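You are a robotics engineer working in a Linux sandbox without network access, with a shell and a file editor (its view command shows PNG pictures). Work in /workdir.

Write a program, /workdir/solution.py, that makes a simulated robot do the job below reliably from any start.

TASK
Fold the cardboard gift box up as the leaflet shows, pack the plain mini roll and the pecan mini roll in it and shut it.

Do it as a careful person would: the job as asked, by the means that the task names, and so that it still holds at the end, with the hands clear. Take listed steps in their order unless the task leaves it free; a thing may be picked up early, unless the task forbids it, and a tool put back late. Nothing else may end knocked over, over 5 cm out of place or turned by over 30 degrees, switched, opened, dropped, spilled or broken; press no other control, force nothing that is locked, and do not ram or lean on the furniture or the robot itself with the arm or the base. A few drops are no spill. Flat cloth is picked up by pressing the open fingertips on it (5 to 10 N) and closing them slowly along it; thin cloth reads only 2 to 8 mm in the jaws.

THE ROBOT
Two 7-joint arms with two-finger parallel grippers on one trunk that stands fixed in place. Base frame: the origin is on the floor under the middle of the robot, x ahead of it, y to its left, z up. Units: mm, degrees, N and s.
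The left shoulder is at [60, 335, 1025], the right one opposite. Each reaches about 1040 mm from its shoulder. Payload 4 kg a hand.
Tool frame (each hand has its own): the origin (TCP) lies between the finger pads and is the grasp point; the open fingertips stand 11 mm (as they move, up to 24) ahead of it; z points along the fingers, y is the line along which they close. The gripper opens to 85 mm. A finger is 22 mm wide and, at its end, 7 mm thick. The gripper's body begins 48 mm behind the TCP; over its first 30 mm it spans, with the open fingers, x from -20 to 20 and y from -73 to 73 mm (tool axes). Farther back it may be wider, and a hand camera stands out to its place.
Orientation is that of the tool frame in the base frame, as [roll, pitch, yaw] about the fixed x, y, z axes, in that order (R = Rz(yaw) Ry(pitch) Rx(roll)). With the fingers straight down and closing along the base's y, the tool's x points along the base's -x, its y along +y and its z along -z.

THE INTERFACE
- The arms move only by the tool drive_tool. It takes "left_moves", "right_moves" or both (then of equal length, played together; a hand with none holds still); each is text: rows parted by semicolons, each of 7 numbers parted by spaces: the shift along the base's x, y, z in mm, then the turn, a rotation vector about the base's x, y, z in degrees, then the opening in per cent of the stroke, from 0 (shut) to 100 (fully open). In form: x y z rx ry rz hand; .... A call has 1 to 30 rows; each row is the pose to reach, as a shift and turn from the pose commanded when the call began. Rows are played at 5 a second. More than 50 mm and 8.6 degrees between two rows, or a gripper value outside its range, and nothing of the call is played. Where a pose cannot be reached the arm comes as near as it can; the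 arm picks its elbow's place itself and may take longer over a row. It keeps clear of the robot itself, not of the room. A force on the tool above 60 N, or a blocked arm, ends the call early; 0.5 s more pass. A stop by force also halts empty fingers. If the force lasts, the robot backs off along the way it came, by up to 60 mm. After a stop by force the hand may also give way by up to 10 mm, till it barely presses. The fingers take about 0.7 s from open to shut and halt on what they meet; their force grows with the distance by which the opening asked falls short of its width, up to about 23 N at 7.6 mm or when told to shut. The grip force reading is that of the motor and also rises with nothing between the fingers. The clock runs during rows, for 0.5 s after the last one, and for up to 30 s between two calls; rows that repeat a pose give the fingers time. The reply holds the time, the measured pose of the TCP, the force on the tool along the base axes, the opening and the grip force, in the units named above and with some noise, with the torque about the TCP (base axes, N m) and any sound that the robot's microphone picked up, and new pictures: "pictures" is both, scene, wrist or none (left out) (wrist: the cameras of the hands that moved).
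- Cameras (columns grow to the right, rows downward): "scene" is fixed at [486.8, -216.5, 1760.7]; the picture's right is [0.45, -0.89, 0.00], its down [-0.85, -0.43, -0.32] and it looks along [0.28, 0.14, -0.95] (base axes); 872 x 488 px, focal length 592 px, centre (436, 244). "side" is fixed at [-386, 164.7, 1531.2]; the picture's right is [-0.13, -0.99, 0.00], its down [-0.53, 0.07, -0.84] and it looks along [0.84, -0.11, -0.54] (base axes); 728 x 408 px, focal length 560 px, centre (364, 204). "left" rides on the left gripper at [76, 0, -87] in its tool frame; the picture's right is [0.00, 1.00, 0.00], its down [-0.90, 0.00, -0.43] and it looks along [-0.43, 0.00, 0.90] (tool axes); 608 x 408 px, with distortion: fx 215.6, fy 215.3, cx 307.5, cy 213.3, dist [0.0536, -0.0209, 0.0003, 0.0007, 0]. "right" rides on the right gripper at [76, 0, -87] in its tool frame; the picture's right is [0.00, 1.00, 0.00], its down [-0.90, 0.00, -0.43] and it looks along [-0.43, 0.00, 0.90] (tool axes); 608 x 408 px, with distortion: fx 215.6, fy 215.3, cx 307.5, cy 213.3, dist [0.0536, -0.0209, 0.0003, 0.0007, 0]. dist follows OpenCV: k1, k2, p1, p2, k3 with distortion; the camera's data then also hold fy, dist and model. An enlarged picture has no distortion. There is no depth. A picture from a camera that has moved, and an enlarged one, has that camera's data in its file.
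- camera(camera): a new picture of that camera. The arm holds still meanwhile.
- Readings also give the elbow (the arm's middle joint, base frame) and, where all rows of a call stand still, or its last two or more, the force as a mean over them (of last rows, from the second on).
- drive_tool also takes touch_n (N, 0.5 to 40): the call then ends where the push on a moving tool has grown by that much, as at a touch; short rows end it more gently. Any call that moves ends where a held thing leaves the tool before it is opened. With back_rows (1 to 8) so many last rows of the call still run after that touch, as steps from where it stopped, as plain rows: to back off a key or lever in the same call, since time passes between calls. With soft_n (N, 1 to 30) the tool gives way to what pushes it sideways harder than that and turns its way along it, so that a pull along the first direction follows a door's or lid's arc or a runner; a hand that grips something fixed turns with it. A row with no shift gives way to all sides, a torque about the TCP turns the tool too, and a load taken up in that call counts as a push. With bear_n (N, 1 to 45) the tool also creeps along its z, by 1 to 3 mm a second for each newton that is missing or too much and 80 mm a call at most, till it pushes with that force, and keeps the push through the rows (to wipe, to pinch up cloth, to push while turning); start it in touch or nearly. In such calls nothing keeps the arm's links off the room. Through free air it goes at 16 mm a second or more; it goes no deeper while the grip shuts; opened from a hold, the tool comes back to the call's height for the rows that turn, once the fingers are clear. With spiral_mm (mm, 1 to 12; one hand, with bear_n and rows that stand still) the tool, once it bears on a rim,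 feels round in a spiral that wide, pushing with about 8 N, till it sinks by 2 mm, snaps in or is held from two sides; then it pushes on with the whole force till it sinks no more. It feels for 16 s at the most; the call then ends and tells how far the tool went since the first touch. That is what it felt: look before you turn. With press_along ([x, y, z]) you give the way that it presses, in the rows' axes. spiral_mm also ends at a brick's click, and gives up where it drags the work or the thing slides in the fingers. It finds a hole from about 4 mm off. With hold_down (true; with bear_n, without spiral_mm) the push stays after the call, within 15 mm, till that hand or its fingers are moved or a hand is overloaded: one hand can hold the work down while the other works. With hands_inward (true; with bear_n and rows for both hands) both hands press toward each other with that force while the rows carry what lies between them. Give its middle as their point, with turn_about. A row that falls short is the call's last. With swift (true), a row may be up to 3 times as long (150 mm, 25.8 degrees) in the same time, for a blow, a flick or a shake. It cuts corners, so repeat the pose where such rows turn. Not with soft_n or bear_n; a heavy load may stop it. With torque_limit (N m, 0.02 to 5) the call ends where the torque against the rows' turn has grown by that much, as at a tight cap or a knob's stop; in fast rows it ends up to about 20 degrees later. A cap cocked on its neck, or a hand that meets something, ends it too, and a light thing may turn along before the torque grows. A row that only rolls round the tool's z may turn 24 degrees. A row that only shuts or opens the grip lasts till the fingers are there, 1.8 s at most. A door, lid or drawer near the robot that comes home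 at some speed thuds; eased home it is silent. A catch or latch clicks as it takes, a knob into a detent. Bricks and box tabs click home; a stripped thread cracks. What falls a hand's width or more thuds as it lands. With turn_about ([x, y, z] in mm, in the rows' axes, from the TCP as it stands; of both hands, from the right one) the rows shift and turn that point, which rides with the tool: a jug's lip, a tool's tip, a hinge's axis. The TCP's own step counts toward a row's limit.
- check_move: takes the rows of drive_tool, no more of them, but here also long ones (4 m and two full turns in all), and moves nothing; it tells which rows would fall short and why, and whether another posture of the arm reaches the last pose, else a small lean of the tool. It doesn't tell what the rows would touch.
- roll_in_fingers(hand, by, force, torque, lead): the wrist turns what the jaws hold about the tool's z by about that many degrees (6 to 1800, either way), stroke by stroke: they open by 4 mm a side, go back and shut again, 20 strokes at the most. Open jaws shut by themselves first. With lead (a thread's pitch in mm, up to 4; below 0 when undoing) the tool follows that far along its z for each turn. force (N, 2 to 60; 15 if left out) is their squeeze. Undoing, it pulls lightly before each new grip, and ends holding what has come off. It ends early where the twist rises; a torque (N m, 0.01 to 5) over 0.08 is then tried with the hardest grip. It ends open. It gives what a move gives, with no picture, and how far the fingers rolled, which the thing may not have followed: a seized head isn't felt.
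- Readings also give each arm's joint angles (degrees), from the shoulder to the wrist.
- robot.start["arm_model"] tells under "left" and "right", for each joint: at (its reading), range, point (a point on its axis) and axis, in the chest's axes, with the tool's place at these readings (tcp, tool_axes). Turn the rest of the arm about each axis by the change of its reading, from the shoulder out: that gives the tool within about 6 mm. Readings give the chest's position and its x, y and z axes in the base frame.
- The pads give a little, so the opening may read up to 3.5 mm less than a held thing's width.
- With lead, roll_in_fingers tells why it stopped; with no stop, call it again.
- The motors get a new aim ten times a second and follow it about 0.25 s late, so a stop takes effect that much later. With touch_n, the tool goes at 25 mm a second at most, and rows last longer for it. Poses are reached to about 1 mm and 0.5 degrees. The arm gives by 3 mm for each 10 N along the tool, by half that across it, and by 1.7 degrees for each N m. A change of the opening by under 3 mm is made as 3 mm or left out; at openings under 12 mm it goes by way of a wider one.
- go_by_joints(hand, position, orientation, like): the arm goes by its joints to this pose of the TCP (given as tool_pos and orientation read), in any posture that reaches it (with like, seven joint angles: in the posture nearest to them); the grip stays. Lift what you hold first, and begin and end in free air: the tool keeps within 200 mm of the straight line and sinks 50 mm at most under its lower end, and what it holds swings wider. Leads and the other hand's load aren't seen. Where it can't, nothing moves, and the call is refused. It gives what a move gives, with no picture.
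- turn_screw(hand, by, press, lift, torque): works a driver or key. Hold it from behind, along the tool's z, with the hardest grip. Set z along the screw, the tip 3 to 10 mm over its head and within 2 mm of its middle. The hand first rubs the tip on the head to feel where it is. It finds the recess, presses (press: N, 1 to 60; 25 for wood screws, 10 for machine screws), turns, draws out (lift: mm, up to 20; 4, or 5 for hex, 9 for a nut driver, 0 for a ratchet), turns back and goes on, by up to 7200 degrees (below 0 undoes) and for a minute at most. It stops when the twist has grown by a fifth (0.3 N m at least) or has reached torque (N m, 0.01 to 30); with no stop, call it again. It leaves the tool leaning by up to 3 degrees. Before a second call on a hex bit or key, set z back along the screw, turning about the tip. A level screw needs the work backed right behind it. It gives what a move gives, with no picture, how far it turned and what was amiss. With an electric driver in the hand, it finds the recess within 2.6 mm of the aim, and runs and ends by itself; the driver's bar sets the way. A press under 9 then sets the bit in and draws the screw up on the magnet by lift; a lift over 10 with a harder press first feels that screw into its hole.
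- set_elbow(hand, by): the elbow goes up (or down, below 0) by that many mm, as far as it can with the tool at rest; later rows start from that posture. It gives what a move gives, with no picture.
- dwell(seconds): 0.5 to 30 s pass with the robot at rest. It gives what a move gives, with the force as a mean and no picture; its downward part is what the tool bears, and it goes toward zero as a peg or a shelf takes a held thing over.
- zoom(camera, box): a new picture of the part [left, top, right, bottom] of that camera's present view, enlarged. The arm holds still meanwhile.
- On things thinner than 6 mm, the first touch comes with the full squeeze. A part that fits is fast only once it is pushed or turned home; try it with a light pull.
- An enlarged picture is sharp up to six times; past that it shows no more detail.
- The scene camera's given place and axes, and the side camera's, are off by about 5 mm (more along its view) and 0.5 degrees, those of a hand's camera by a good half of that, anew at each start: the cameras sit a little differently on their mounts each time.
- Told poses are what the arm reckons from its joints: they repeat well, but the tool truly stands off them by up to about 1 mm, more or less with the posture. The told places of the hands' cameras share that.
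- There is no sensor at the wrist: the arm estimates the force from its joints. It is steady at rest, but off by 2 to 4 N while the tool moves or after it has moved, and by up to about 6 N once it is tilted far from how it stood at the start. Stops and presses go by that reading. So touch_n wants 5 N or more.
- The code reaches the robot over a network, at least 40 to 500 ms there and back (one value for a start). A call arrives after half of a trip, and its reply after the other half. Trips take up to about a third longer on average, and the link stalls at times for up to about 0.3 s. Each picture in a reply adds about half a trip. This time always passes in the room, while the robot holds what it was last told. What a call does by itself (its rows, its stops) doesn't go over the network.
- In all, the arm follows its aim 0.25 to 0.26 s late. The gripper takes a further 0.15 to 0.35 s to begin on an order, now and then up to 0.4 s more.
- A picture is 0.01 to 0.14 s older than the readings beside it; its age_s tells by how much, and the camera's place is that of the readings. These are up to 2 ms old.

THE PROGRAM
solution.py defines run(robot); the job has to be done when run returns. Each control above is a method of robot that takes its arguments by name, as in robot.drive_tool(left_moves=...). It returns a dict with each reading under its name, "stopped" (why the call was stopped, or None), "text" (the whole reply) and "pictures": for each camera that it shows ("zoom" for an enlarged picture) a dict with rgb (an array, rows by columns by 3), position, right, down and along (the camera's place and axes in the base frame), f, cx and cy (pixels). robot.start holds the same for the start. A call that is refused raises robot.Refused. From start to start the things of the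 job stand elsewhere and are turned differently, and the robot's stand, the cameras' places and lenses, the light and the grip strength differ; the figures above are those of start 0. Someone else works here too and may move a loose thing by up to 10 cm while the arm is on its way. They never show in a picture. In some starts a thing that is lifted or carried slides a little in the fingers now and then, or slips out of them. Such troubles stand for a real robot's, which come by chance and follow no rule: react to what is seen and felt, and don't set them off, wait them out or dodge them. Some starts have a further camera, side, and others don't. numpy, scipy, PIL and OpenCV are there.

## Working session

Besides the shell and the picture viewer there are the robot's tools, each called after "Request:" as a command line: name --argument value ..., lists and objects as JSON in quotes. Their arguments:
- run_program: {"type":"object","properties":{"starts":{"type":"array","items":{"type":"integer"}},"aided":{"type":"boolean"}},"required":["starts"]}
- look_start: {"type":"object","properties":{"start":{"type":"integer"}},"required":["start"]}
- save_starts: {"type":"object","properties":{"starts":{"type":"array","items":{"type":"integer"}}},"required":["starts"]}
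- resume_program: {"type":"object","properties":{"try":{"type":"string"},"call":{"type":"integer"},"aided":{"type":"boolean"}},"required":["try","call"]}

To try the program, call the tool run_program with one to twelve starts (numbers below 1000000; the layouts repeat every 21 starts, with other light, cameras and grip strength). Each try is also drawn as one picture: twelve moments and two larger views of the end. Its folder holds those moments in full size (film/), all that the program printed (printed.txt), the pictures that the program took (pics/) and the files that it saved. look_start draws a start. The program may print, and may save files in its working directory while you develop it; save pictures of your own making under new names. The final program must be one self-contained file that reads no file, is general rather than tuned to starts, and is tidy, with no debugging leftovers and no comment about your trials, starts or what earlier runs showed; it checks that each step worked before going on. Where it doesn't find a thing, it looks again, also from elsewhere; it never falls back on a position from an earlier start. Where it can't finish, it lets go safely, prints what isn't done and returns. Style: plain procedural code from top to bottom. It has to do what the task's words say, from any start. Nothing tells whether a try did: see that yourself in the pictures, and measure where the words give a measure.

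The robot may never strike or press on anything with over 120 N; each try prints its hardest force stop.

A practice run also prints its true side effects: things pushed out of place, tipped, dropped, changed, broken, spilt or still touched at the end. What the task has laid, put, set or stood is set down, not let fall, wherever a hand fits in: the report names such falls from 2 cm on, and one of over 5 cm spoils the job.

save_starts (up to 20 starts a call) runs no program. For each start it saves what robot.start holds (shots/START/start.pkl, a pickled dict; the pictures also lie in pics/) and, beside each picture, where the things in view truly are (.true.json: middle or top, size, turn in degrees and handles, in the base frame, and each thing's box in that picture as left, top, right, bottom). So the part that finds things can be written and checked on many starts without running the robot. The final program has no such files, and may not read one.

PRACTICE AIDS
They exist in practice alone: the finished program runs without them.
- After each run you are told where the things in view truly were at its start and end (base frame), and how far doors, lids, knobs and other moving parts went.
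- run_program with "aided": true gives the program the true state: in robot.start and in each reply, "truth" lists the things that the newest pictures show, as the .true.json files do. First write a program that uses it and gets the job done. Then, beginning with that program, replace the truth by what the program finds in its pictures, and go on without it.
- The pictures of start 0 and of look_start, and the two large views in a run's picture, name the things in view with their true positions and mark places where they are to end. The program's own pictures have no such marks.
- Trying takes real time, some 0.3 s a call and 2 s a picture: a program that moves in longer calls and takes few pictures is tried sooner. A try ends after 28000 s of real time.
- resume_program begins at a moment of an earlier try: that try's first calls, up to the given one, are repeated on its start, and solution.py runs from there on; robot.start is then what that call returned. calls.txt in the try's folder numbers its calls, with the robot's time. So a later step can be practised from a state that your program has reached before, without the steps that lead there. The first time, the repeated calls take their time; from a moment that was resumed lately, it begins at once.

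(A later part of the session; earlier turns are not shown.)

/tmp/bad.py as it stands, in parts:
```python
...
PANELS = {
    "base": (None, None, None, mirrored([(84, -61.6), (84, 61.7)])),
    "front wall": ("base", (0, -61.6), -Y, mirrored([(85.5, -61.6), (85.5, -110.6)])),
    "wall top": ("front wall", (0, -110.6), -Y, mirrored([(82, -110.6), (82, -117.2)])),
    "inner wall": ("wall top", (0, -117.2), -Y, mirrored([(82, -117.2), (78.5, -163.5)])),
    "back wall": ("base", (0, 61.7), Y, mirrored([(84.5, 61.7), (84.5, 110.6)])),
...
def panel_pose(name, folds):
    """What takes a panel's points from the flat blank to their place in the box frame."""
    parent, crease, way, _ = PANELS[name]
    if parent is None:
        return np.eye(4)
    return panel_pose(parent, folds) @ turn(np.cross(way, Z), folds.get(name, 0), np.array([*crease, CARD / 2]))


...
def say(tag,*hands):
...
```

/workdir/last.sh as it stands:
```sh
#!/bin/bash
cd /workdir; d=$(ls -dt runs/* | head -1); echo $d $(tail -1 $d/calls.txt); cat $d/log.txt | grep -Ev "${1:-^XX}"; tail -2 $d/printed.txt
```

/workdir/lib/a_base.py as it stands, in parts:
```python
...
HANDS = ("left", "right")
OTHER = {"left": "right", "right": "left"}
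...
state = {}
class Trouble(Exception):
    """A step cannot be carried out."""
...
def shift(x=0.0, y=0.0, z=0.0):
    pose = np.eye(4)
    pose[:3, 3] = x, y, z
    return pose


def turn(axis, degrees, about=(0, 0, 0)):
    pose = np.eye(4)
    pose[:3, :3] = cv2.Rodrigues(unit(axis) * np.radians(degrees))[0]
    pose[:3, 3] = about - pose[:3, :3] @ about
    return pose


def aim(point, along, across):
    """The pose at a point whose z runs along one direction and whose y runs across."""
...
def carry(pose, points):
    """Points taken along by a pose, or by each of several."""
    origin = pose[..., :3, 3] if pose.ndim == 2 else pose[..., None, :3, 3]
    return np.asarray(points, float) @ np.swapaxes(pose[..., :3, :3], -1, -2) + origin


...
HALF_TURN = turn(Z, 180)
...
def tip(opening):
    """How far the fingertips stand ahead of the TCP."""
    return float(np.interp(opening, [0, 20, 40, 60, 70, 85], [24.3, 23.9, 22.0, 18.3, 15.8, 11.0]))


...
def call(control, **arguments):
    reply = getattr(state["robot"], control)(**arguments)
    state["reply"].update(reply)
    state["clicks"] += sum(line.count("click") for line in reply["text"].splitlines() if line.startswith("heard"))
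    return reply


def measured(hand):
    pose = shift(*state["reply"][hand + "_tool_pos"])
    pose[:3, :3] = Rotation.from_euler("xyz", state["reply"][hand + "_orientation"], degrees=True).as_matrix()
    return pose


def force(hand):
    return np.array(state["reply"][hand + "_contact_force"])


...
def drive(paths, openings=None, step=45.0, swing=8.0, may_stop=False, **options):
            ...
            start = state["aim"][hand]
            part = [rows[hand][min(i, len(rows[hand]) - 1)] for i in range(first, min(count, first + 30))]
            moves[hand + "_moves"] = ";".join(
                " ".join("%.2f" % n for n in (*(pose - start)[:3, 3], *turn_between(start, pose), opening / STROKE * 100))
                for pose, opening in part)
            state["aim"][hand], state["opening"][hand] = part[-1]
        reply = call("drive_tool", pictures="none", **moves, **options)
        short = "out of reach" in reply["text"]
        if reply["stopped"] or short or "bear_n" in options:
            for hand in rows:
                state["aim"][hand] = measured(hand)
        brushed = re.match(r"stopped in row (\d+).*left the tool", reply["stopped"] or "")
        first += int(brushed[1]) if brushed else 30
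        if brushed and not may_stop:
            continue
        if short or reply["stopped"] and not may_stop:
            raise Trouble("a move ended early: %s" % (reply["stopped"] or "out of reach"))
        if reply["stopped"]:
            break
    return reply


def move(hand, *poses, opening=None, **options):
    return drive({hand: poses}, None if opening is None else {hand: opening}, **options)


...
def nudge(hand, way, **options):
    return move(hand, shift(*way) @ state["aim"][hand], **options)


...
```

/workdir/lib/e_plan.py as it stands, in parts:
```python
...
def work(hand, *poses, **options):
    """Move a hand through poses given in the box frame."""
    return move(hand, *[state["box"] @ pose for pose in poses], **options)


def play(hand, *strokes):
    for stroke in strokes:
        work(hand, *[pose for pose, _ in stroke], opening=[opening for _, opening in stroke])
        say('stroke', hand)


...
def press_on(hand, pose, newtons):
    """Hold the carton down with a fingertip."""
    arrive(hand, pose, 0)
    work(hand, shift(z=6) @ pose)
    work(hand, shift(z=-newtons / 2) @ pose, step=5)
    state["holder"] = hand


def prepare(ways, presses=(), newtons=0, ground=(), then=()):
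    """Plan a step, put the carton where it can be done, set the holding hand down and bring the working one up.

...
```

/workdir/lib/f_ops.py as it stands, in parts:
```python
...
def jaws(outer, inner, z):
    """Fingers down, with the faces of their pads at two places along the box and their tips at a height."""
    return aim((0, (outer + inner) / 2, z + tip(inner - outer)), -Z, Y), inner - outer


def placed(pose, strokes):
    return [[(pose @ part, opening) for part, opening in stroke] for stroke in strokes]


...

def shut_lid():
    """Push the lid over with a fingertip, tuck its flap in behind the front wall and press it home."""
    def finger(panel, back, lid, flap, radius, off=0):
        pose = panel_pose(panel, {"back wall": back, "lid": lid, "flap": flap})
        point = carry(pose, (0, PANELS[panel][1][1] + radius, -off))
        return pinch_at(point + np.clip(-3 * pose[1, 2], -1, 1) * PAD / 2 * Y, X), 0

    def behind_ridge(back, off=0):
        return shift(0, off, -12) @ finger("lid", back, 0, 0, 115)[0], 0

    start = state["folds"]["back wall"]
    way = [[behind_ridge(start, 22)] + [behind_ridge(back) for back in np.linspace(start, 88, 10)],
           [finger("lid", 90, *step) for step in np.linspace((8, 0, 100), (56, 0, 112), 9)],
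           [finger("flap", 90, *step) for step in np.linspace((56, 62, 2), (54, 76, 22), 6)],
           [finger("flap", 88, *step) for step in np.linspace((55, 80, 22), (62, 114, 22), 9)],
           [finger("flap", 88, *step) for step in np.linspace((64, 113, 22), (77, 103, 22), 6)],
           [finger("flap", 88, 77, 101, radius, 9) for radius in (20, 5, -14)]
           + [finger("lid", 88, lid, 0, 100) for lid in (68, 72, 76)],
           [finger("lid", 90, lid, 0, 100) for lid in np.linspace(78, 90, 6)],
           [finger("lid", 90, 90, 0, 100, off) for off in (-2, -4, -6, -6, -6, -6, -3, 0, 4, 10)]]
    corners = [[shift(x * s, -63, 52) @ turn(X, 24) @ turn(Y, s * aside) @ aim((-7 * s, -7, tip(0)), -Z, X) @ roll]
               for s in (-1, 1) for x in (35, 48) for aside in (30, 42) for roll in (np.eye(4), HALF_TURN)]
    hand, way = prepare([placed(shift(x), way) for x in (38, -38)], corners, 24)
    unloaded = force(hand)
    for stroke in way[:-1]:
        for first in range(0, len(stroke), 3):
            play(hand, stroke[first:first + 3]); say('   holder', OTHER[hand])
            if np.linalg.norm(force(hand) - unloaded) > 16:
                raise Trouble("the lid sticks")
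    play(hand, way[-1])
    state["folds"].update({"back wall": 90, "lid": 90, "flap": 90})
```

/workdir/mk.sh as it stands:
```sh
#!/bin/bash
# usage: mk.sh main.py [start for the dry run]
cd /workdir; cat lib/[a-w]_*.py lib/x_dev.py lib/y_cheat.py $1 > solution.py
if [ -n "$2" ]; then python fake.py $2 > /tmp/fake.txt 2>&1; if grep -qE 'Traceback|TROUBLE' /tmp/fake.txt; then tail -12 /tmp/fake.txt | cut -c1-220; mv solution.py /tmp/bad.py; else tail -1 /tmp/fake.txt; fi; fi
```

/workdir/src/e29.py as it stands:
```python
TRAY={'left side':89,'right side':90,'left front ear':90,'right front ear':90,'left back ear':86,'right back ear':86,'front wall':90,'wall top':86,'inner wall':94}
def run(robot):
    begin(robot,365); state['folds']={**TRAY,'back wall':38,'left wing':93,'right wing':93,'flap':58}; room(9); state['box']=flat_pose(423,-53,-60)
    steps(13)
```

Request:
resume_program --try "059_start9" --call 365 --aided true

```text
start 9: the program ran to its end; ended at 774 s after 34 calls; force stops 0; side effects: none; picture: runs/060_start9/film.png
truly, at the start (base frame, mm): cardboard gift box middle [453.0, -201.0, 741.0], turned -28.0 degrees; plain mini roll middle [692.0, -737.0, 767.0], turned 148.0 degrees; cardboard gift box inside top [453.0, -199.0, 743.0], turned -28.0 degrees; pecan mini roll middle [557.0, -652.0, 767.0], turned 148.0 degrees; cardboard gift box left back ear middle [397.0, -74.0, 741.0], turned to 0.0 degrees (shut 90.0, open 0.0); cardboard gift box left lid wing middle [446.0, -5.0, 741.0], turned to 0.0 degrees (shut 90.0, open 0.0); cardboard gift box left side middle [356.0, -150.0, 741.0], turned to 0.0 degrees (shut 90.0, open 0.0); cardboard gift box back wall middle [493.0, -124.0, 741.0], turned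 to -0.0 degrees (shut 90.0, open 0.0); cardboard gift box lid middle [531.0, -53.0, 741.0], turned to -0.0 degrees (shut 90.0, open 0.0); cardboard gift box lid flap middle [566.0, 15.0, 741.0], turned to 0.0 degrees (shut 90.0, open 0.0); cardboard gift box inner wall middle [387.0, -326.0, 741.0], turned to -0.0 degrees (shut 90.0, open 0.0); cardboard gift box left front ear middle [316.0, -227.0, 741.0], turned to -0.0 degrees (shut 90.0, open 0.0); cardboard gift box wall top middle [399.0, -302.0, 741.0], turned to -0.0 degrees (shut 90.0, open 0.0); cardboard gift box right lid wing middle [618.0, -95.0, 741.0], turned to 0.0 degrees (shut 90.0, open 0.0); cardboard gift box front wall middle [412.0, -277.0, 741.0], turned to -0.0 degrees (shut 90.0, open 0.0); cardboard gift box right back ear middle [588.0, -175.0, 741.0], turned to 0.0 degrees (shut 90.0, open 0.0)
truly, at the end (base frame, mm): cardboard gift box middle [443.0, -43.0, 741.0], turned -61.0 degrees; plain mini roll middle [692.0, -737.0, 767.0], turned 148.0 degrees; cardboard gift box inside top [444.0, -42.0, 743.0], turned -61.0 degrees; pecan mini roll middle [557.0, -652.0, 767.0], turned 148.0 degrees; cardboard gift box left lid wing middle [480.0, 68.0, 838.0], turned to 92.7 degrees (shut 90.0, open 0.0); cardboard gift box wall top middle [391.0, -71.0, 790.0], turned to 93.6 degrees (shut 90.0, open 0.0); cardboard gift box right side middle [483.0, -116.0, 766.0], turned to 89.8 degrees (shut 90.0, open 0.0); cardboard gift box front wall middle [389.0, -73.0, 766.0], turned to 89.4 degrees (shut 90.0, open 0.0); cardboard gift box inner wall middle [395.0, -69.0, 766.0], turned to 85.6 degrees (shut 90.0, open 0.0)
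truly, parts that move: cardboard gift box left back ear turns from 90 (shut) to 0 (open) degrees: 0 at the start, 0 to 90 on the way, 87 at the end; cardboard gift box left lid wing turns from 90 (shut) to 0 (open) degrees: 0 at the start, 0 to 92.8 on the way, 92.7 at the end; cardboard gift box left side turns from 90 (shut) to 0 (open) degrees: 0 at the start, 0 to 89.8 on the way, 89.8 at the end; cardboard gift box back wall turns from 90 (shut) to 0 (open) degrees: -0 at the start, -0 to 90.5 on the way, 46.2 at the end; cardboard gift box lid turns from 90 (shut) to 0 (open) degrees: -0 at the start, -0.3 to 71.8 on the way, 35.5 at the end; cardboard gift box lid flap turns from 90 (shut) to 0 (open) degrees: 0 at the start, -1.2 to 102 on the way, 58.1 at the end; cardboard gift box inner wall turns from 90 (shut) to 0 (open) degrees: -0 at the start, -0 to 85.8 on the way, 85.6 at the end; cardboard gift box left front ear turns from 90 (shut) to 0 (open) degrees: -0 at the start, -0 to -0 on the way, -0 at the end
```

```bash
cd /workdir; ./last.sh | cut -c1-250
```

```text
runs/060_start9 399 773.6 s camera
== 13 shut_lid #365
PLAN 3.5 [0.  2.4 1.1] left [423. -53.] -60  [[-0.7, 0.3, -0.7], [59.1, -78.6, 69.9]]
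stroke #375 | l[-38. 192. 126.] e[-0.5 -0.4 -0. ] F[ 0.4  3.1 -0.1] w0.0 | box[-0.  1.  1.] y0 t0 FL=58 WT=94 FW=90 IW=85 LW=93 RS=90 RW=94 RBE=87 BW=43 LBE=87 LS=90
   holder #375 | r[ 59. -79.  63.] e[-0.3 -0.3  5.4] F[-1.  -3.2 12.6] w0.0 | box[-0.  1.  1.] y0 t0
stroke #376 | l[-38. 155. 155.] e[-0.2  0.1 -0.6] F[-0.7  2.5  0.1] w0.0 | box[-0.  1.  1.] y0 t0 LID=2 BW=58
   holder #376 | r[ 59. -79.  63.] e[-0.3 -0.3  5.4] F[-1.2 -3.1 12.4] w0.0 | box[-0.  1.  1.] y0 t0
stroke #377 | l[-38. 111. 173.] e[-0.  -0.1  0.1] F[ 1.5  1.8 -1.3] w0.0 | box[-0.  1.  2.] y0 t0 LID=4 RBE=88 LBE=88 BW=73
   holder #377 | r[ 59. -79.  63.] e[-0.3 -0.3  5.3] F[-1.2 -3.2 12.2] w0.0 | box[-0.  1.  2.] y0 t0
stroke #378 | l[-37.  80. 178.] e[ 0.5  0.4 -0. ] F[ 0.   2.6 -0.8] w0.0 | box[-0.  1.  2.] y0 t0 LID=6 BW=83
   holder #378 | r[ 59. -79.  63.] e[-0.4 -0.5  5.3] F[-1.1 -3.6 12.3] w0.0 | box[-0.  1.  2.] y0 t0
stroke #379 | l[-38.  39. 172.] e[-0.   0.1 -0. ] F[1.5 1.9 0.8] w0.0 | box[-1. -0.  3.] y0 t1 LID=17 RBE=90 LBE=90 BW=90
   holder #379 | r[ 59. -80.  63.] e[-0.3 -1.1  5.1] F[-1.  -4.7 12.3] w0.0 | box[-1. -0.  3.] y0 t1
stroke #380 | l[-38.   8. 161.] e[0.1 0.1 0.3] F[ 0.3  2.3 -0.3] w0.0 | box[-1. -0.  4.] y0 t2 LID=36
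   holder #380 | r[ 59. -80.  63.] e[-0.4 -1.3  5. ] F[-1.1 -4.9 12. ] w0.0 | box[-1. -0.  4.] y0 t2
stroke #381 | l[-38. -19. 138.] e[-0.1 -0.  -0.1] F[ 0.3  2.7 -1. ] w0.0 | box[-1. -0.  3.] y0 t1 LID=55
   holder #381 | r[ 59. -80.  63.] e[-0.6 -0.8  5.1] F[-1.4 -3.5 12.1] w0.0 | box[-1. -0.  3.] y0 t1
stroke #382 | l[-38. -52. 135.] e[-0.4 -0.2  0.3] F[-1.3  1.1  1.8] w0.0 | box[-1. -0.  1.] y0 t0
   holder #382 | r[ 59. -79.  63.] e[-0.5 -0.4  5.2] F[-1.5 -3.1 12.2] w0.0 | box[-1. -0.  1.] y0 t0
stroke #383 | l[-39. -59. 128.] e[-0.9 -0.4 -0.2] F[ 0.7 -0.4 -0.5] w0.0 | box[-2.  3.  1.] y1 t0 LID=58
   holder #383 | r[ 59. -79.  58.] e[-0.6 -0.4 -0.1] F[-2.  -1.5 -0.3] w0.0 | box[-2.  3.  1.] y1 t0
stroke #384 | l[-38. -55. 123.] e[-0.3 -0.3 -0.2] F[ 0.4 -1.5  1.3] w0.0 | box[-1.  9.  1.] y0 t0 FL=62 LID=59
   holder #384 | r[ 59. -79.  58.] e[-0.5 -0.1  0.4] F[-1.7 -1.9  0.1] w0.0 | box[-1.  9.  1.] y0 t0
stroke #385 | l[-38. -53. 115.] e[-0.1 -0.7 -0.8] F[ 0.2 -1.  -0.2] w0.0 | box[-1. 16.  1.] y0 t0 LID=62
   holder #385 | r[ 59. -79.  58.] e[-0.5 -0.1  0.3] F[-1.8 -1.9  0. ] w0.0 | box[-1. 16.  1.] y0 t0
stroke #386 | l[-38. -50. 109.] e[-0.4 -1.  -0.3] F[-0.   0.6  1.8] w0.0 | box[-0. 21.  1.] y0 t0 FL=64 LID=64
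   holder #386 | r[ 59. -79.  58.] e[-0.6 -0.2  0.3] F[-1.7 -1.9  0.1] w0.0 | box[-0. 21.  1.] y0 t0
stroke #387 | l[-38. -55.  97.] e[ 0.1 -0.4  0.5] F[0.8 0.8 0.1] w0.0 | box[-1. 23.  1.] y0 t0 LID=68
   holder #387 | r[ 59. -79.  58.] e[-0.5 -0.1  0.3] F[-1.7 -1.9  0. ] w0.0 | box[-1. 23.  1.] y0 t0
stroke #388 | l[-38. -60.  83.] e[-0.1 -0.9  0.7] F[-0.6  2.   3.5] w0.0 | box[ 0. 24.  1.] y0 t0 LID=72
   holder #388 | r[ 59. -79.  58.] e[-0.5 -0.2  0.3] F[-1.7 -2.   0.1] w0.0 | box[ 0. 24.  1.] y0 t0
stroke #389 | l[-38. -66. 119.] e[ 0.1 -0.   0.5] F[-1.1 -0.4 -0.3] w0.0 | box[ 0. 24.  1.] y0 t0 RBE=87 LBE=87 BW=46 FL=58 LID=36
   holder #389 | r[ 59. -79.  58.] e[-0.6 -0.2  0.3] F[-1.8 -1.9  0.1] w0.0 | box[ 0. 24.  1.] y0 t0
stroke #390 | l[-38. -24. 104.] e[-0.4 -0.3 -0.2] F[0.6 1.4 0. ] w0.0 | box[ 0. 24.  1.] y0 t0
   holder #390 | r[ 59. -79.  58.] e[-0.5 -0.1  0.3] F[-1.8 -1.9  0.1] w0.0 | box[ 0. 24.  1.] y0 t0
stroke #391 | l[-38. -34.  88.] e[-0.3 -0.9 -0.3] F[-0.7  0.6 -1. ] w0.0 | box[ 0. 24.  1.] y0 t0
   holder #391 | r[ 59. -79.  58.] e[-0.6 -0.2  0.3] F[-1.8 -1.9  0. ] w0.0 | box[ 0. 24.  1.] y0 t0
stroke #392 | l[-39. -39.  76.] e[-1.1 -0.2  0.2] F[-0.2 -1.5 -1. ] w0.0 | box[ 0. 24.  1.] y0 t0
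   holder #392 | r[ 59. -79.  58.] e[-0.5 -0.1  0.3] F[-1.7 -1.8  0. ] w0.0 | box[ 0. 24.  1.] y0 t0
stroke #393 | l[-38. -39.  86.] e[-0.3 -0.4  0. ] F[-0.4  1.1 -1.8] w0.0 | box[ 0. 24.  1.] y0 t0
seen #399 | box[ 0. -0.  1.] y0 t0
```

```bash
cd /workdir; python - <<'E'
p='lib/f_ops.py'; s=open(p).read()
s=s[:s.index("def shut_lid():")]+'''def shut_lid():
    """With the jaws astride the lid's edge, push the lid over, tuck its flap in and press it home."""
    def on_card(panel, radius, back, slope, flap=0):
        pose = panel_pose(panel, {"back wall": back, "lid": 180 - back - slope, "flap": flap})
        return carry(pose, (0, PANELS[panel][1][1] + radius, 0))

    def behind(back, slope, lean, opening, off=0):
        angle = np.radians(min(slope, 90 + lean))
        point = on_card("lid", 113, back, slope) + (0, off + 15 * np.cos(angle), -15 * np.sin(angle))
        return turn(X, -lean, point) @ jaws(point[1] - opening, point[1], point[2])[0], opening

    def on_flap(back, slope, flap, opening):
        _, y, z = on_card("flap", 26, back, slope, flap)
        return jaws(y, y + opening, z)

    def on_lid(back, slope, front):
        _, y, z = on_card("lid", 54, back, slope)
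        return jaws(front, y, z)

    start, bent = state["folds"]["back wall"], state["folds"].get("lid", 0)
    way = [[behind(start, 180 - start - bent, 20, 66, 24)]
           + [behind(*step, 20, 62) for step in np.linspace((start, 180 - start - bent), (86, 84), 9)],
           [behind(*step, 20, 62) for step in np.linspace((88, 78), (90, 52), 6)] + [behind(90, 52, 20, 38)] * 2,
           [behind(90, *step, 38) for step in np.linspace((50, 16), (42, 0), 4)],
           [on_flap(*step) for step in np.linspace((88, 39, 62, 38), (82, 30, 78, 50), 6)],
           [on_flap(*step) for step in np.linspace((82, 29, 82, 52), (83, 22, 112, 60), 9)],
           [on_lid(*step) for step in np.linspace((83, 20, -40), (85, 12, -48), 4)],
           [on_lid(*step) for step in np.linspace((85, 10, -52), (90, -2, -59), 6)]]
    corners = [[shift(x * s, -63, 52) @ turn(X, 22) @ turn(Y, s * aside) @ aim((-7 * s, -3, tip(0)), -Z, X) @ roll]
               for s in (-1, 1) for x in (40, 50) for aside in (30, 42) for roll in (np.eye(4), HALF_TURN)]
    hand, way = prepare([placed(shift(x), way) for x in (30, -30)], corners, 24)
    unloaded = force(hand)
    for stroke in way:
        for first in range(0, len(stroke), 3):
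            play(hand, stroke[first:first + 3]); say('   holder', OTHER[hand])
            if np.linalg.norm(force(hand) - unloaded) > 26:
                raise Trouble("the lid sticks")
    state["folds"].update({"back wall": 90, "lid": 90, "flap": 90})
    nudge(hand, 15 * Z); say('up', hand)
    call('dwell', seconds=5); say('later', hand)
'''
open(p,'w').write(s)
p='lib/e_plan.py'; s=open(p).read()
s=s.replace('''    work(hand, shift(z=6) @ pose)
    work(hand, shift(z=-newtons / 2) @ pose, step=5)
''','''    work(hand, shift(z=6) @ pose)
    unloaded = force(hand)[2]
    work(hand, shift(z=-newtons / 2) @ pose, step=5)
    lack = newtons - (force(hand)[2] - unloaded)
    if lack > 5:
        nudge(hand, -min(lack / 2.3, 7) * Z, step=3)
''')
open(p,'w').write(s)
E
./mk.sh src/e29.py 9; grep PLAN /tmp/fake.txt
```

```text
start 9 calls 36 sim 62 cpu 0.8
PLAN 1.5 [0.  0.4 1.1] left [423. -53.] -60  [[-0.7, 0.3, -0.7], [61.1, -74.3, 72.0]]
```

Request:
resume_program --try "059_start9" --call 365 --aided true

```text
start 9: the program ran to its end; ended at 785 s after 38 calls; force stops 0; side effects: none; picture: runs/061_start9/film.png
truly, at the start (base frame, mm): cardboard gift box middle [453.0, -201.0, 741.0], turned -28.0 degrees; plain mini roll middle [692.0, -737.0, 767.0], turned 148.0 degrees; cardboard gift box inside top [453.0, -199.0, 743.0], turned -28.0 degrees; pecan mini roll middle [557.0, -652.0, 767.0], turned 148.0 degrees; cardboard gift box left back ear middle [397.0, -74.0, 741.0], turned to 0.0 degrees (shut 90.0, open 0.0); cardboard gift box left lid wing middle [446.0, -5.0, 741.0], turned to 0.0 degrees (shut 90.0, open 0.0); cardboard gift box left side middle [356.0, -150.0, 741.0], turned to 0.0 degrees (shut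 90.0, open 0.0); cardboard gift box back wall middle [493.0, -124.0, 741.0], turned to -0.0 degrees (shut 90.0, open 0.0); cardboard gift box lid middle [531.0, -53.0, 741.0], turned to -0.0 degrees (shut 90.0, open 0.0); cardboard gift box lid flap middle [566.0, 15.0, 741.0], turned to 0.0 degrees (shut 90.0, open 0.0); cardboard gift box inner wall middle [387.0, -326.0, 741.0], turned to -0.0 degrees (shut 90.0, open 0.0); cardboard gift box left front ear middle [316.0, -227.0, 741.0], turned to -0.0 degrees (shut 90.0, open 0.0); cardboard gift box wall top middle [399.0, -302.0, 741.0], turned to -0.0 degrees (shut 90.0, open 0.0); cardboard gift box right lid wing middle [618.0, -95.0, 741.0], turned to 0.0 degrees (shut 90.0, open 0.0); cardboard gift box front wall middle [412.0, -277.0, 741.0], turned to -0.0 degrees (shut 90.0, open 0.0); cardboard gift box right back ear middle [588.0, -175.0, 741.0], turned to 0.0 degrees (shut 90.0, open 0.0)
truly, at the end (base frame, mm): cardboard gift box middle [434.0, -46.0, 741.0], turned -57.0 degrees; plain mini roll middle [692.0, -737.0, 767.0], turned 148.0 degrees; cardboard gift box inside top [435.0, -45.0, 743.0], turned -57.0 degrees; pecan mini roll middle [557.0, -652.0, 767.0], turned 148.0 degrees; cardboard gift box right front ear middle [414.0, -123.0, 766.0], turned to 89.6 degrees (shut 90.0, open 0.0); cardboard gift box wall top middle [384.0, -77.0, 790.0], turned to 93.4 degrees (shut 90.0, open 0.0); cardboard gift box left lid wing middle [452.0, 59.0, 836.0], turned to 92.7 degrees (shut 90.0, open 0.0); cardboard gift box right side middle [479.0, -116.0, 766.0], turned to 89.8 degrees (shut 90.0, open 0.0); cardboard gift box front wall middle [382.0, -79.0, 766.0], turned to 89.4 degrees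 (shut 90.0, open 0.0); cardboard gift box inner wall middle [388.0, -75.0, 766.0], turned to 85.8 degrees (shut 90.0, open 0.0); cardboard gift box right lid wing middle [536.0, -73.0, 836.0], turned to 93.8 degrees (shut 90.0, open 0.0); cardboard gift box lid flap middle [491.0, -9.0, 901.0], turned to 57.6 degrees (shut 90.0, open 0.0)
truly, parts that move: cardboard gift box left back ear turns from 90 (shut) to 0 (open) degrees: 0 at the start, 0 to 90.1 on the way, 87.2 at the end; cardboard gift box left lid wing turns from 90 (shut) to 0 (open) degrees: 0 at the start, 0 to 92.8 on the way, 92.7 at the end; cardboard gift box left side turns from 90 (shut) to 0 (open) degrees: 0 at the start, 0 to 89.8 on the way, 89.8 at the end; cardboard gift box back wall turns from 90 (shut) to 0 (open) degrees: -0 at the start, -0 to 90.5 on the way, 48.8 at the end; cardboard gift box lid turns from 90 (shut) to 0 (open) degrees: -0 at the start, -0.3 to 85.8 on the way, 45.2 at the end; cardboard gift box lid flap turns from 90 (shut) to 0 (open) degrees: 0 at the start, 0 to 74.8 on the way, 57.6 at the end; cardboard gift box inner wall turns from 90 (shut) to 0 (open) degrees: -0 at the start, -0 to 85.8 on the way, 85.8 at the end; cardboard gift box left front ear turns from 90 (shut) to 0 (open) degrees: -0 at the start, -0 to -0 on the way, -0 at the end
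```

```bash
cd /workdir; ./last.sh | cut -c1-250 | sed -e 's/holder \(#[0-9]*\) | \(.*\) w0.0.*/h \2/'
```

```text
runs/061_start9 403 784.8 s camera
== 13 shut_lid #365
PLAN 1.5 [0.  0.4 1.1] left [423. -53.] -60  [[-0.7, 0.3, -0.7], [61.1, -74.3, 72.0]]
stroke #377 | l[-30. 150. 128.] e[-0.1  0.7 -0.3] F[-1.1  2.3 -2.4] w62.1 | box[1. 0. 2.] y0 t0 FL=58 RFE=90 LW=93 WT=94 FW=90 IW=86 RS=90 RW=94 BW=44 LBE=87 RBE=87
   h r[ 62. -74.  67.] e[ 0.1  0.7 10.9] F[-2.1 -1.2 25.9]
stroke #378 | l[-31. 103. 162.] e[-0.8  0.6  0.4] F[ 0.1  2.2 -2.4] w62.1 | box[ 0. -1.  2.] y0 t1 LID=3 BW=62
   h r[ 62. -74.  67.] e[ 0.1  0.5 10.8] F[-1.5 -2.4 26.3]
stroke #379 | l[-31.  52. 174.] e[-1.1  0.9 -0.7] F[-0.6  2.5 -1.4] w62.1 | box[-0.  1.  2.] y0 t0 LID=5 RBE=89 LBE=89 BW=81
   h r[ 61. -73.  67.] e[ 0.1  0.9 10.8] F[-1.5 -2.9 27.1]
stroke #380 | l[-31.  34. 175.] e[-0.8  0.8 -0.4] F[-0.5  2.  -1.8] w62.1 | box[-0.  1.  2.] y0 t0 BW=88
   h r[ 61. -73.  67.] e[ 0.1  0.9 10.8] F[-1.7 -2.7 26.6]
stroke #381 | l[-30.   4. 169.] e[-0.3  0.6 -0.1] F[-0.6  2.6 -0.1] w62.4 | box[-0.  1.  2.] y0 t1 LID=20 LS=90
   h r[ 62. -74.  67.] e[ 0.1  0.7 10.8] F[-1.6 -3.2 26.4]
stroke #382 | l[-31. -20. 156.] e[-0.5  0.7 -0.4] F[ 1.5  1.3 -0.5] w62.4 | box[-1. -0.  2.] y0 t0 LID=36
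   h r[ 61. -73.  67.] e[ 0.1  0.9 10.8] F[-1.7 -2.8 26.7]
    STOP stopped in row 2 (left hand): the held thing left the tool; the commanded pose is now the measured o
stroke #383 | l[-31.  -6. 156.] e[0. 0. 0.] F[0.4 1.7 1.1] w38.4 | box[-0. -1.  2.] y0 t0
   h r[ 63. -74.  68.] e[ 1.3  0.3 11.6] F[-0.6 -0.5  2.3]
stroke #384 | l[-30. -23. 144.] e[0.5 0.3 0.3] F[1.8 1.4 0.2] w38.4 | box[-1. -1.  2.] y0 t0 FL=65 LID=43
   h r[ 62. -73.  68.] e[ 1.1  1.  11.9] F[-0.9  1.   2.3]
stroke #385 | l[-30. -29. 140.] e[0.3 0.  0.8] F[-0.4  1.4  0.8] w38.4 | box[-1. -0.  2.] y0 t0 FL=68 LID=46
   h r[ 62. -74.  68.] e[ 0.5  0.7 11.6] F[-1.3  0.1  2.4]
stroke #386 | l[-30. -29. 125.] e[ 0.4 -0.9  0.5] F[-0.1 -2.1  1.8] w42.9 | box[-1. -0.  1.] y0 t0 FL=75 LID=53 BW=90
   h r[ 62. -73.  68.] e[ 0.4  0.8 11.5] F[-1.6  0.6  2.2]
stroke #387 | l[-29. -24. 109.] e[ 0.9 -0.5  0.7] F[-0.1  1.8  4.1] w50.9 | box[-0.  7.  1.] y0 t0 LID=60
   h r[ 62. -74.  67.] e[ 0.3  0.3 10.5] F[-1.6 -0.6 -0.2]
stroke #388 | l[-29. -20.  99.] e[ 0.5 -0.9  0.3] F[ 0.9 -0.2  0.5] w54.1 | box[-0. 13.  1.] y0 t0 FL=64 LID=67
   h r[ 62. -74.  67.] e[ 0.4  0.5 10.9] F[-1.6 -0.6 -0.2]
stroke #389 | l[-30. -15.  92.] e[ 0.4 -0.6  1. ] F[1.6 0.6 2.5] w57.3 | box[ 0. 18.  1.] y0 t0 FL=59 LID=73 BW=89
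   h r[ 62. -74.  67.] e[ 0.3  0.4 10.8] F[-1.6 -1.2 -0.5]
stroke #390 | l[-30. -10.  86.] e[ 0.2 -0.8  0.8] F[-0.9  0.3  0.6] w60.5 | box[-1. 21.  1.] y0 t0 FL=54 LID=80 BW=86
   h r[ 62. -74.  68.] e[ 0.3  0.6 11. ] F[-1.7 -0.8 -0.1]
stroke #391 | l[-29. -13.  87.] e[0.5 1.8 3.2] F[0.7 3.7 4.3] w58.9 | box[ 0. 20.  1.] y1 t0 FL=56 LID=75 BW=90
   h r[ 62. -75.  66.] e[ 0.7 -0.6  9.8] F[-0.3 -3.7 -2.5]
stroke #392 | l[-29. -16.  84.] e[0.8 1.7 3.7] F[-0.8  4.3  3.8] w63.4 | box[-0. 21.  2.] y1 t0 FL=52 LID=77
   h r[ 62. -75.  66.] e[ 0.8 -0.8  9.7] F[-0.1 -4.2 -2.7]
stroke #393 | l[-30. -23.  75.] e[-0.1 -0.8  0.9] F[ 1.4 -0.7  0.3] w66.6 | box[-1. 18.  1.] y2 t0 FL=41 LID=84
   h r[ 62. -74.  68.] e[ 0.2  0.7 11.1] F[-1.9 -0.5 -0.2]
stroke #394 | l[-30. -24.  72.] e[0.4 1.3 5.5] F[-1.8  3.5  9.3] w67.8 | box[-1. 18.  1.] y2 t0 FL=28 LID=86
   h r[ 61. -74.  68.] e[ 0.1  0.4 11. ] F[-1.8 -0.6 -0.3]
up #395 | l[-30. -26.  82.] e[-0.2 -0.8 -0. ] F[-0.5  1.6 -3.1] w66.6 | box[-2. 14.  1.] y2 t0 FL=51 LID=80 BW=89
later #396 | l[-30. -26.  82.] e[ 0.1 -0.8 -0. ] F[-0.6  1.6 -3. ] w66.6 | box[-2. 14.  1.] y2 t0
seen #403 | box[ 0. -0.  1.] y0 t0 FL=58
```

```bash
cd /workdir; grep -h -A3 "left the tool" runs/061_start9/*.txt | head; python - <<'E'
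p='lib/a_base.py'; s=open(p).read()
old=s[s.index("        if reply[\"stopped\"] or short or \"bear_n\" in options:"):s.index("        brushed = re.match(")]
new='''        if reply["stopped"] or short or "bear_n" in options:
            for hand in rows:
                state["aim"][hand] = measured(hand)
        if reply["stopped"]:
            press_again(rows)
'''
s=s.replace(old,new)
s=s.replace('''def move(hand, *poses''','''def press_again(moved):
    """A stop takes the load off both hands: put it back on one that was standing still."""
    for hand in set(HANDS) - set(moved):
        wanted, state["aim"][hand] = state["aim"][hand], measured(hand)
        if np.linalg.norm((wanted - state["aim"][hand])[:3, 3]) > 3 and hand == state.get("holder"):
            move(hand, wanted, step=5)


def move(hand, *poses''')
open(p,'w').write(s)
p='lib/f_ops.py'; s=open(p).read()
s=s.replace('''           [behind(*step, 20, 62) for step in np.linspace((88, 78), (90, 52), 6)] + [behind(90, 52, 20, 38)] * 2,
           [behind(90, *step, 38) for step in np.linspace((50, 16), (42, 0), 4)],''','''           [behind(*step, 62) for step in np.linspace((88, 78, 20), (90, 48, 24), 6)] + [behind(90, 48, 24, 38)] * 3,
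           [behind(90, *step, 38) for step in np.linspace((47, 18), (42, 0), 4)],''')
open(p,'w').write(s)
E
./mk.sh src/e29.py 9; grep PLAN /tmp/fake.txt
```

```text
    STOP stopped in row 2 (left hand): the held thing left the tool; the commanded pose is now the measured o
stroke #383 | l[-31.  -6. 156.] e[0. 0. 0.] F[0.4 1.7 1.1] w38.4 | box[-0. -1.  2.] y0 t0
   holder #383 | r[ 63. -74.  68.] e[ 1.3  0.3 11.6] F[-0.6 -0.5  2.3] w0.0 | box[-0. -1.  2.] y0 t0
stroke #384 | l[-30. -23. 144.] e[0.5 0.3 0.3] F[1.8 1.4 0.2] w38.4 | box[-1. -1.  2.] y0 t0 FL=65 LID=43
start 9 calls 36 sim 62 cpu 0.8
PLAN 1.5 [0.  0.4 1.1] left [423. -53.] -60  [[-0.7, 0.3, -0.7], [61.1, -74.3, 72.0]]
```

Request:
resume_program --try "059_start9" --call 365 --aided true

```text
start 9: the program ran to its end; ended at 787 s after 38 calls; force stops 0; side effects: none; picture: runs/062_start9/film.png
truly, at the start (base frame, mm): cardboard gift box middle [453.0, -201.0, 741.0], turned -28.0 degrees; plain mini roll middle [692.0, -737.0, 767.0], turned 148.0 degrees; cardboard gift box inside top [453.0, -199.0, 743.0], turned -28.0 degrees; pecan mini roll middle [557.0, -652.0, 767.0], turned 148.0 degrees; cardboard gift box left back ear middle [397.0, -74.0, 741.0], turned to 0.0 degrees (shut 90.0, open 0.0); cardboard gift box left lid wing middle [446.0, -5.0, 741.0], turned to 0.0 degrees (shut 90.0, open 0.0); cardboard gift box left side middle [356.0, -150.0, 741.0], turned to 0.0 degrees (shut 90.0, open 0.0); cardboard gift box back wall middle [493.0, -124.0, 741.0], turned to -0.0 degrees (shut 90.0, open 0.0); cardboard gift box lid middle [531.0, -53.0, 741.0], turned to -0.0 degrees (shut 90.0, open 0.0); cardboard gift box lid flap middle [566.0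, 15.0, 741.0], turned to 0.0 degrees (shut 90.0, open 0.0); cardboard gift box inner wall middle [387.0, -326.0, 741.0], turned to -0.0 degrees (shut 90.0, open 0.0); cardboard gift box left front ear middle [316.0, -227.0, 741.0], turned to -0.0 degrees (shut 90.0, open 0.0); cardboard gift box wall top middle [399.0, -302.0, 741.0], turned to -0.0 degrees (shut 90.0, open 0.0); cardboard gift box right lid wing middle [618.0, -95.0, 741.0], turned to 0.0 degrees (shut 90.0, open 0.0); cardboard gift box front wall middle [412.0, -277.0, 741.0], turned to -0.0 degrees (shut 90.0, open 0.0); cardboard gift box right back ear middle [588.0, -175.0, 741.0], turned to 0.0 degrees (shut 90.0, open 0.0)
truly, at the end (base frame, mm): cardboard gift box middle [422.0, -54.0, 741.0], turned -60.0 degrees; plain mini roll middle [692.0, -737.0, 767.0], turned 148.0 degrees; cardboard gift box inside top [424.0, -53.0, 743.0], turned -60.0 degrees; pecan mini roll middle [557.0, -652.0, 767.0], turned 148.0 degrees; cardboard gift box right front ear middle [399.0, -130.0, 766.0], turned to 89.6 degrees (shut 90.0, open 0.0); cardboard gift box wall top middle [371.0, -83.0, 790.0], turned to 93.6 degrees (shut 90.0, open 0.0); cardboard gift box right lid wing middle [464.0, -120.0, 775.0], turned to 92.7 degrees (shut 90.0, open 0.0); cardboard gift box right side middle [464.0, -127.0, 766.0], turned to 89.8 degrees (shut 90.0, open 0.0); cardboard gift box lid flap middle [379.0, -78.0, 776.0], turned to 89.1 degrees (shut 90.0, open 0.0); cardboard gift box front wall middle [368.0, -84.0, 766.0], turned to 89.4 degrees (shut 90.0, open 0.0); cardboard gift box inner wall middle [375.0, -81.0, 766.0], turned to 85.6 degrees (shut 90.0, open 0.0); cardboard gift box lid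 middle [429.0, -50.0, 793.0], turned to 90.0 degrees (shut 90.0, open 0.0)
truly, parts that move: cardboard gift box left back ear turns from 90 (shut) to 0 (open) degrees: 0 at the start, 0 to 90 on the way, 89.4 at the end; cardboard gift box left lid wing turns from 90 (shut) to 0 (open) degrees: 0 at the start, 0 to 92.8 on the way, 91.6 at the end; cardboard gift box left side turns from 90 (shut) to 0 (open) degrees: 0 at the start, 0 to 89.8 on the way, 89.8 at the end; cardboard gift box back wall turns from 90 (shut) to 0 (open) degrees: -0 at the start, -0 to 90.5 on the way, 87.2 at the end; cardboard gift box lid turns from 90 (shut) to 0 (open) degrees: -0 at the start, -0.3 to 90.2 on the way, 90 at the end; cardboard gift box lid flap turns from 90 (shut) to 0 (open) degrees: 0 at the start, 0 to 99.3 on the way, 89.1 at the end; cardboard gift box inner wall turns from 90 (shut) to 0 (open) degrees: -0 at the start, -0 to 85.6 on the way, 85.6 at the end; cardboard gift box left front ear turns from 90 (shut) to 0 (open) degrees: -0 at the start, -0 to -0 on the way, -0 at the end
```

```bash
cd /workdir; ./last.sh | cut -c1-250 | sed -e 's/holder \(#[0-9]*\) | \(.*\) w0.0.*/h \2/' | tail -36
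```

```text
   h r[ 61. -73.  68.] e[ 0.1  1.5 11. ] F[-0.8 -3.1 26.6]
stroke #379 | l[-30.  51. 174.] e[ 0.5 -0.  -0.4] F[ 0.6  1.9 -0.4] w62.1 | box[-0.  1.  2.] y0 t0 LID=5 RBE=89 LBE=89 BW=82
   h r[ 61. -73.  68.] e[ 0.1  1.3 11. ] F[-0.6 -3.9 27. ]
stroke #380 | l[-30.  33. 175.] e[-0.1 -0.5 -0.3] F[-0.3  1.5 -0.2] w62.1 | box[-0.  1.  2.] y0 t0 BW=88
   h r[ 61. -73.  68.] e[ 0.1  1.4 11. ] F[-0.6 -3.8 26.7]
stroke #381 | l[-30.   2. 168.] e[0.5 0.1 0. ] F[ 1.5  2.9 -0.8] w62.1 | box[-0.  1.  2.] y0 t0 LID=22 LS=90 BW=90
   h r[ 61. -73.  68.] e[ 0.1  1.3 10.9] F[-0.8 -3.6 26.6]
stroke #382 | l[-29. -24. 153.] e[ 0.6 -0.4  0.1] F[ 0.9  2.2 -0.2] w62.1 | box[-0.  1.  2.] y0 t1 LID=40
   h r[ 61. -73.  68.] e[ 0.1  1.2 10.9] F[-0.7 -3.7 26.8]
stroke #383 | l[-29. -11. 152.] e[ 0.7  0.2 -0.3] F[ 1.7  2.2 -0.3] w38.4 | box[-1. -0.  2.] y0 t1
   h r[ 61. -73.  68.] e[ 0.1  1.  10.9] F[-0.6 -4.6 26.4]
stroke #384 | l[-29. -25. 144.] e[0.8 0.2 0.9] F[-0.6  1.5  0.9] w38.4 | box[-1. -0.  2.] y0 t0 FL=60 LID=45
   h r[ 61. -73.  68.] e[ 0.   1.7 10.9] F[-1.9 -2.8 25.6]
stroke #385 | l[-30. -28. 139.] e[ 0.1  0.7 -0.1] F[ 0.8  1.3 -0.5] w38.4 | box[-1. -0.  2.] y0 t0 FL=68 LID=47
   h r[ 61. -73.  67.] e[ 0.   1.7 10.8] F[-2.2 -2.9 25.3]
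stroke #386 | l[-29. -28. 125.] e[ 0.8 -0.3  0.5] F[ 1.7 -0.1  0. ] w42.9 | box[-0.  1.  1.] y0 t0 FL=75 LID=53
   h r[ 61. -73.  67.] e[ 0.   1.7 10.8] F[-1.9 -2.5 25.7]
stroke #387 | l[-29. -23. 109.] e[ 0.7 -0.3  0.4] F[ 0.7 -0.2  3.7] w50.6 | box[-0.  1.  1.] y0 t0 FL=79 LID=66 BW=84
   h r[ 61. -73.  67.] e[ 0.1  1.8 10.8] F[-1.9 -2.6 25.6]
stroke #388 | l[-29. -20.  99.] e[ 0.6 -1.   0.2] F[ 1.5 -0.5  0.4] w54.1 | box[-0.  1.  1.] y0 t0 FL=87 LID=70
   h r[ 61. -73.  67.] e[ 0.   1.7 10.8] F[-2.8 -1.4 23.6]
stroke #389 | l[-30. -16.  93.] e[ 0.5 -1.9  2.1] F[ 0.3 -1.7  2.3] w58.2 | box[-0.  1.  1.] y0 t0 FL=95 LID=72
   h r[ 61. -73.  67.] e[-0.   1.6 10.8] F[-2.9 -1.5 23.4]
stroke #390 | l[-29. -10.  84.] e[ 0.7 -1.3 -0.3] F[ 1.2 -2.3  0.7] w70.4 | box[-0.  1.  1.] y0 t0 LID=74 FL=99
   h r[ 61. -73.  67.] e[-0.   1.6 10.8] F[-2.8 -1.5 23.4]
stroke #391 | l[-30. -16.  85.] e[ 0.5 -0.9  1.7] F[ 0.1 -0.7  3.6] w62.1 | box[-0.  1.  1.] y0 t0 LID=76 FL=95 RW=93 BW=86
   h r[ 61. -73.  67.] e[-0.1  1.5 10.8] F[-2.8 -1.7 23.6]
stroke #392 | l[-30. -18.  82.] e[ 0.1 -0.7  1.2] F[-1.1 -0.2  1.9] w63.4 | box[-0.  1.  1.] y0 t0 FL=99 LW=92 BW=90
   h r[ 61. -73.  67.] e[-0.   1.4 10.8] F[-2.8 -1.9 22.9]
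stroke #393 | l[-29. -22.  74.] e[ 0.6 -0.3  0.7] F[-1.4  4.4  2. ] w66.9 | box[-0.  1.  1.] y0 t0 LID=84 FL=95
   h r[ 61. -73.  67.] e[-0.   1.4 10.7] F[-2.7 -2.3 23.6]
stroke #394 | l[-29. -25.  69.] e[0.7 0.4 2.1] F[-0.3  2.3  6.4] w66.9 | box[-0.  1.  1.] y0 t0 LID=90 FL=90
   h r[ 61. -73.  67.] e[-0.   1.4 10.7] F[-2.6 -2.2 23.5]
up #395 | l[-30. -27.  81.] e[ 0.3 -1.2 -0.8] F[ 1.2  0.9 -0.8] w65.9 | box[-0.  1.  2.] y0 t0 FL=89 BW=87
later #396 | l[-29. -26.  81.] e[ 0.6 -0.8 -0.4] F[ 1.2  0.6 -0.2] w65.9 | box[-0.  1.  2.] y0 t0
seen #403 | box[ 0. -0.  1.] y0 t0
```

```bash
cd /workdir; python - <<'E'
p='lib/f_ops.py'; s=open(p).read()
old=s[s.index("    def on_lid(back, slope, front):"):s.index('    start, bent =')]
s=s.replace(old,'''    def on_lid(back, slope, front, lean=0):
        hinge = on_card("lid", 0, back, slope)
        point = np.array([0, front + 64, hinge[2] + (hinge[1] - front - 64) * np.tan(np.radians(slope))])
        return turn(X, -lean, point) @ jaws(front, *point[1:])[0], 64

''')
old=s[s.index("           [on_flap(*step) for step in np.linspace((88, 39"):s.index("    corners = [[shift(x * s, -63")]
s=s.replace(old,'''           [on_flap(*step) for step in np.linspace((88, 39, 62, 42), (85, 34, 72, 64), 6)],
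           [on_flap(*step, 64) for step in np.linspace((83, 32, 76), (83, 23, 109), 9)],
           [on_lid(*step) for step in np.linspace((83, 21, -41.5), (85, 15, -45), 3)],
           [on_lid(*step) for step in np.linspace((85, 12, -50, 0), (90, -4, -60, 7), 6)]]
''')
s=s.replace('''    nudge(hand, 15 * Z); say('up', hand)''','''    call("dwell", seconds=4); say('held', hand)
    nudge(hand, 15 * Z); say('up', hand)''')
open(p,'w').write(s)
E
./mk.sh src/e29.py 9; grep PLAN /tmp/fake.txt
```

```text
start 9 calls 35 sim 65 cpu 0.8
PLAN 0.9 [0.  0.4 0.6] left [423. -53.] -60  [[-0.7, 0.3, -0.7], [61.1, -74.3, 72.0]]
```

Request:
resume_program --try "059_start9" --call 365 --aided true

```text
start 9: the program ran to its end; ended at 791 s after 39 calls; force stops 0; side effects: none; picture: runs/063_start9/film.png
truly, at the start (base frame, mm): cardboard gift box middle [453.0, -201.0, 741.0], turned -28.0 degrees; plain mini roll middle [692.0, -737.0, 767.0], turned 148.0 degrees; cardboard gift box inside top [453.0, -199.0, 743.0], turned -28.0 degrees; pecan mini roll middle [557.0, -652.0, 767.0], turned 148.0 degrees; cardboard gift box left back ear middle [397.0, -74.0, 741.0], turned to 0.0 degrees (shut 90.0, open 0.0); cardboard gift box left lid wing middle [446.0, -5.0, 741.0], turned to 0.0 degrees (shut 90.0, open 0.0); cardboard gift box left side middle [356.0, -150.0, 741.0], turned to 0.0 degrees (shut 90.0, open 0.0); cardboard gift box back wall middle [493.0, -124.0, 741.0], turned to -0.0 degrees (shut 90.0, open 0.0); cardboard gift box lid middle [531.0, -53.0, 741.0], turned to -0.0 degrees (shut 90.0, open 0.0); cardboard gift box lid flap middle [566.0, 15.0, 741.0], turned to 0.0 degrees (shut 90.0, open 0.0); cardboard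 gift box inner wall middle [387.0, -326.0, 741.0], turned to -0.0 degrees (shut 90.0, open 0.0); cardboard gift box left front ear middle [316.0, -227.0, 741.0], turned to -0.0 degrees (shut 90.0, open 0.0); cardboard gift box wall top middle [399.0, -302.0, 741.0], turned to -0.0 degrees (shut 90.0, open 0.0); cardboard gift box right lid wing middle [618.0, -95.0, 741.0], turned to 0.0 degrees (shut 90.0, open 0.0); cardboard gift box front wall middle [412.0, -277.0, 741.0], turned to -0.0 degrees (shut 90.0, open 0.0); cardboard gift box right back ear middle [588.0, -175.0, 741.0], turned to 0.0 degrees (shut 90.0, open 0.0)
truly, at the end (base frame, mm): cardboard gift box middle [421.0, -53.0, 741.0], turned -60.0 degrees; plain mini roll middle [692.0, -737.0, 767.0], turned 148.0 degrees; cardboard gift box inside top [423.0, -52.0, 743.0], turned -60.0 degrees; pecan mini roll middle [557.0, -652.0, 767.0], turned 148.0 degrees; cardboard gift box right front ear middle [398.0, -129.0, 766.0], turned to 89.6 degrees (shut 90.0, open 0.0); cardboard gift box wall top middle [371.0, -82.0, 790.0], turned to 93.6 degrees (shut 90.0, open 0.0); cardboard gift box right side middle [463.0, -126.0, 766.0], turned to 89.8 degrees (shut 90.0, open 0.0); cardboard gift box right lid wing middle [465.0, -119.0, 771.0], turned to 92.9 degrees (shut 90.0, open 0.0); cardboard gift box front wall middle [368.0, -83.0, 766.0], turned to 89.4 degrees (shut 90.0, open 0.0); cardboard gift box inner wall middle [374.0, -80.0, 766.0], turned to 85.6 degrees (shut 90.0, open 0.0); cardboard gift box lid flap middle [378.0, -78.0, 767.0], turned to 85.2 degrees (shut 90.0, open 0.0); cardboard gift box lid middle [428.0, -49.0, 789.0], turned to 94.4 degrees (shut 90.0, open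 0.0)
truly, parts that move: cardboard gift box left back ear turns from 90 (shut) to 0 (open) degrees: 0 at the start, 0 to 90 on the way, 89.4 at the end; cardboard gift box left lid wing turns from 90 (shut) to 0 (open) degrees: 0 at the start, 0 to 92.8 on the way, 91.9 at the end; cardboard gift box left side turns from 90 (shut) to 0 (open) degrees: 0 at the start, 0 to 89.8 on the way, 89.8 at the end; cardboard gift box back wall turns from 90 (shut) to 0 (open) degrees: -0 at the start, -0 to 90.5 on the way, 87.5 at the end; cardboard gift box lid turns from 90 (shut) to 0 (open) degrees: -0 at the start, -0.3 to 94.4 on the way, 94.4 at the end; cardboard gift box lid flap turns from 90 (shut) to 0 (open) degrees: 0 at the start, 0 to 109.2 on the way, 85.2 at the end; cardboard gift box inner wall turns from 90 (shut) to 0 (open) degrees: -0 at the start, -0 to 85.6 on the way, 85.6 at the end; cardboard gift box left front ear turns from 90 (shut) to 0 (open) degrees: -0 at the start, -0 to -0 on the way, -0 at the end
```

```bash
cd /workdir; ./last.sh holder | cut -c1-250 | tail -17
```

```text
stroke #382 | l[-30. -23. 153.] e[0.1 0.6 0.3] F[0.8 1.6 0.6] w62.4 | box[-0.  1.  2.] y0 t1 LID=40
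stroke #383 | l[-30. -10. 152.] e[ 0.   1.  -0.1] F[-1.6  2.7 -0.6] w38.4 | box[-1. -0.  2.] y0 t1
stroke #384 | l[-30. -24. 143.] e[0.3 0.7 0.2] F[-0.5  2.1 -0.2] w38.4 | box[-1. -0.  1.] y0 t0 FL=62 LID=45
stroke #385 | l[-30. -29. 139.] e[ 0.5 -0.1 -0.1] F[ 0.3  3.6 -1.1] w38.4 | box[-1. -0.  2.] y0 t0 FL=67 LID=47
stroke #386 | l[-29. -24. 126.] e[ 0.7 -0.3 -0.8] F[-0.9 -0.6  1. ] w50.9 | box[-0.  1.  1.] y0 t0 FL=77 LID=49
stroke #387 | l[-30. -17. 116.] e[ 0.3  0.4 -0.3] F[-0.   1.7 -0.2] w64.3 | box[-0.  1.  1.] y0 t0 FL=87
stroke #388 | l[-30. -15. 103.] e[ 0.3 -0.1 -0.2] F[2.4 0.8 1.9] w64.3 | box[-0.  1.  1.] y0 t0 FL=89 LID=62 BW=84
stroke #389 | l[-30. -13.  96.] e[ 0.4 -1.1  2.4] F[ 0.5 -0.9  3.8] w65.9 | box[-0.  1.  1.] y0 t0 FL=94 LID=66
stroke #390 | l[-29.  -8.  88.] e[ 0.7 -0.6  1.8] F[-1.4  1.5  2.5] w67.2 | box[-0.  1.  1.] y0 t0 LID=70 FL=109
stroke #391 | l[-29. -13.  84.] e[0.8 0.  2. ] F[0.5 1.5 5. ] w66.9 | box[-0.  1.  1.] y0 t0 LID=75 FL=103 BW=85
    STOP stopped in row 3 (left hand): the held thing left the tool; the commanded pose is now the measured o
stroke #393 | l[-29. -21.  78.] e[ 0.3 -0.3  0.4] F[0.2 0.6 1.1] w63.7 | box[-1.  1.  1.] y0 t0 LID=86 FL=91 BW=87
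stroke #394 | l[-30. -24.  70.] e[0.3 1.5 1.4] F[0.4 4.2 2.7] w64.3 | box[-1.  1.  1.] y0 t0 LID=93 FL=87 BW=90
held #395 | l[-30. -24.  70.] e[0.3 1.4 1.3] F[0.5 4.1 2.8] w64.3 | box[-1.  1.  1.] y0 t0
up #396 | l[-30. -26.  83.] e[ 0.2 -0.2 -0.5] F[-0.9  0.9 -1. ] w63.7 | box[-1.  1.  2.] y0 t1 FL=85 BW=88
later #397 | l[-29. -26.  84.] e[ 0.6  0.1 -0.2] F[-0.   0.9  0.5] w63.7 | box[-1.  1.  2.] y0 t1
seen #404 | box[-0. -0.  1.] y0 t0
```

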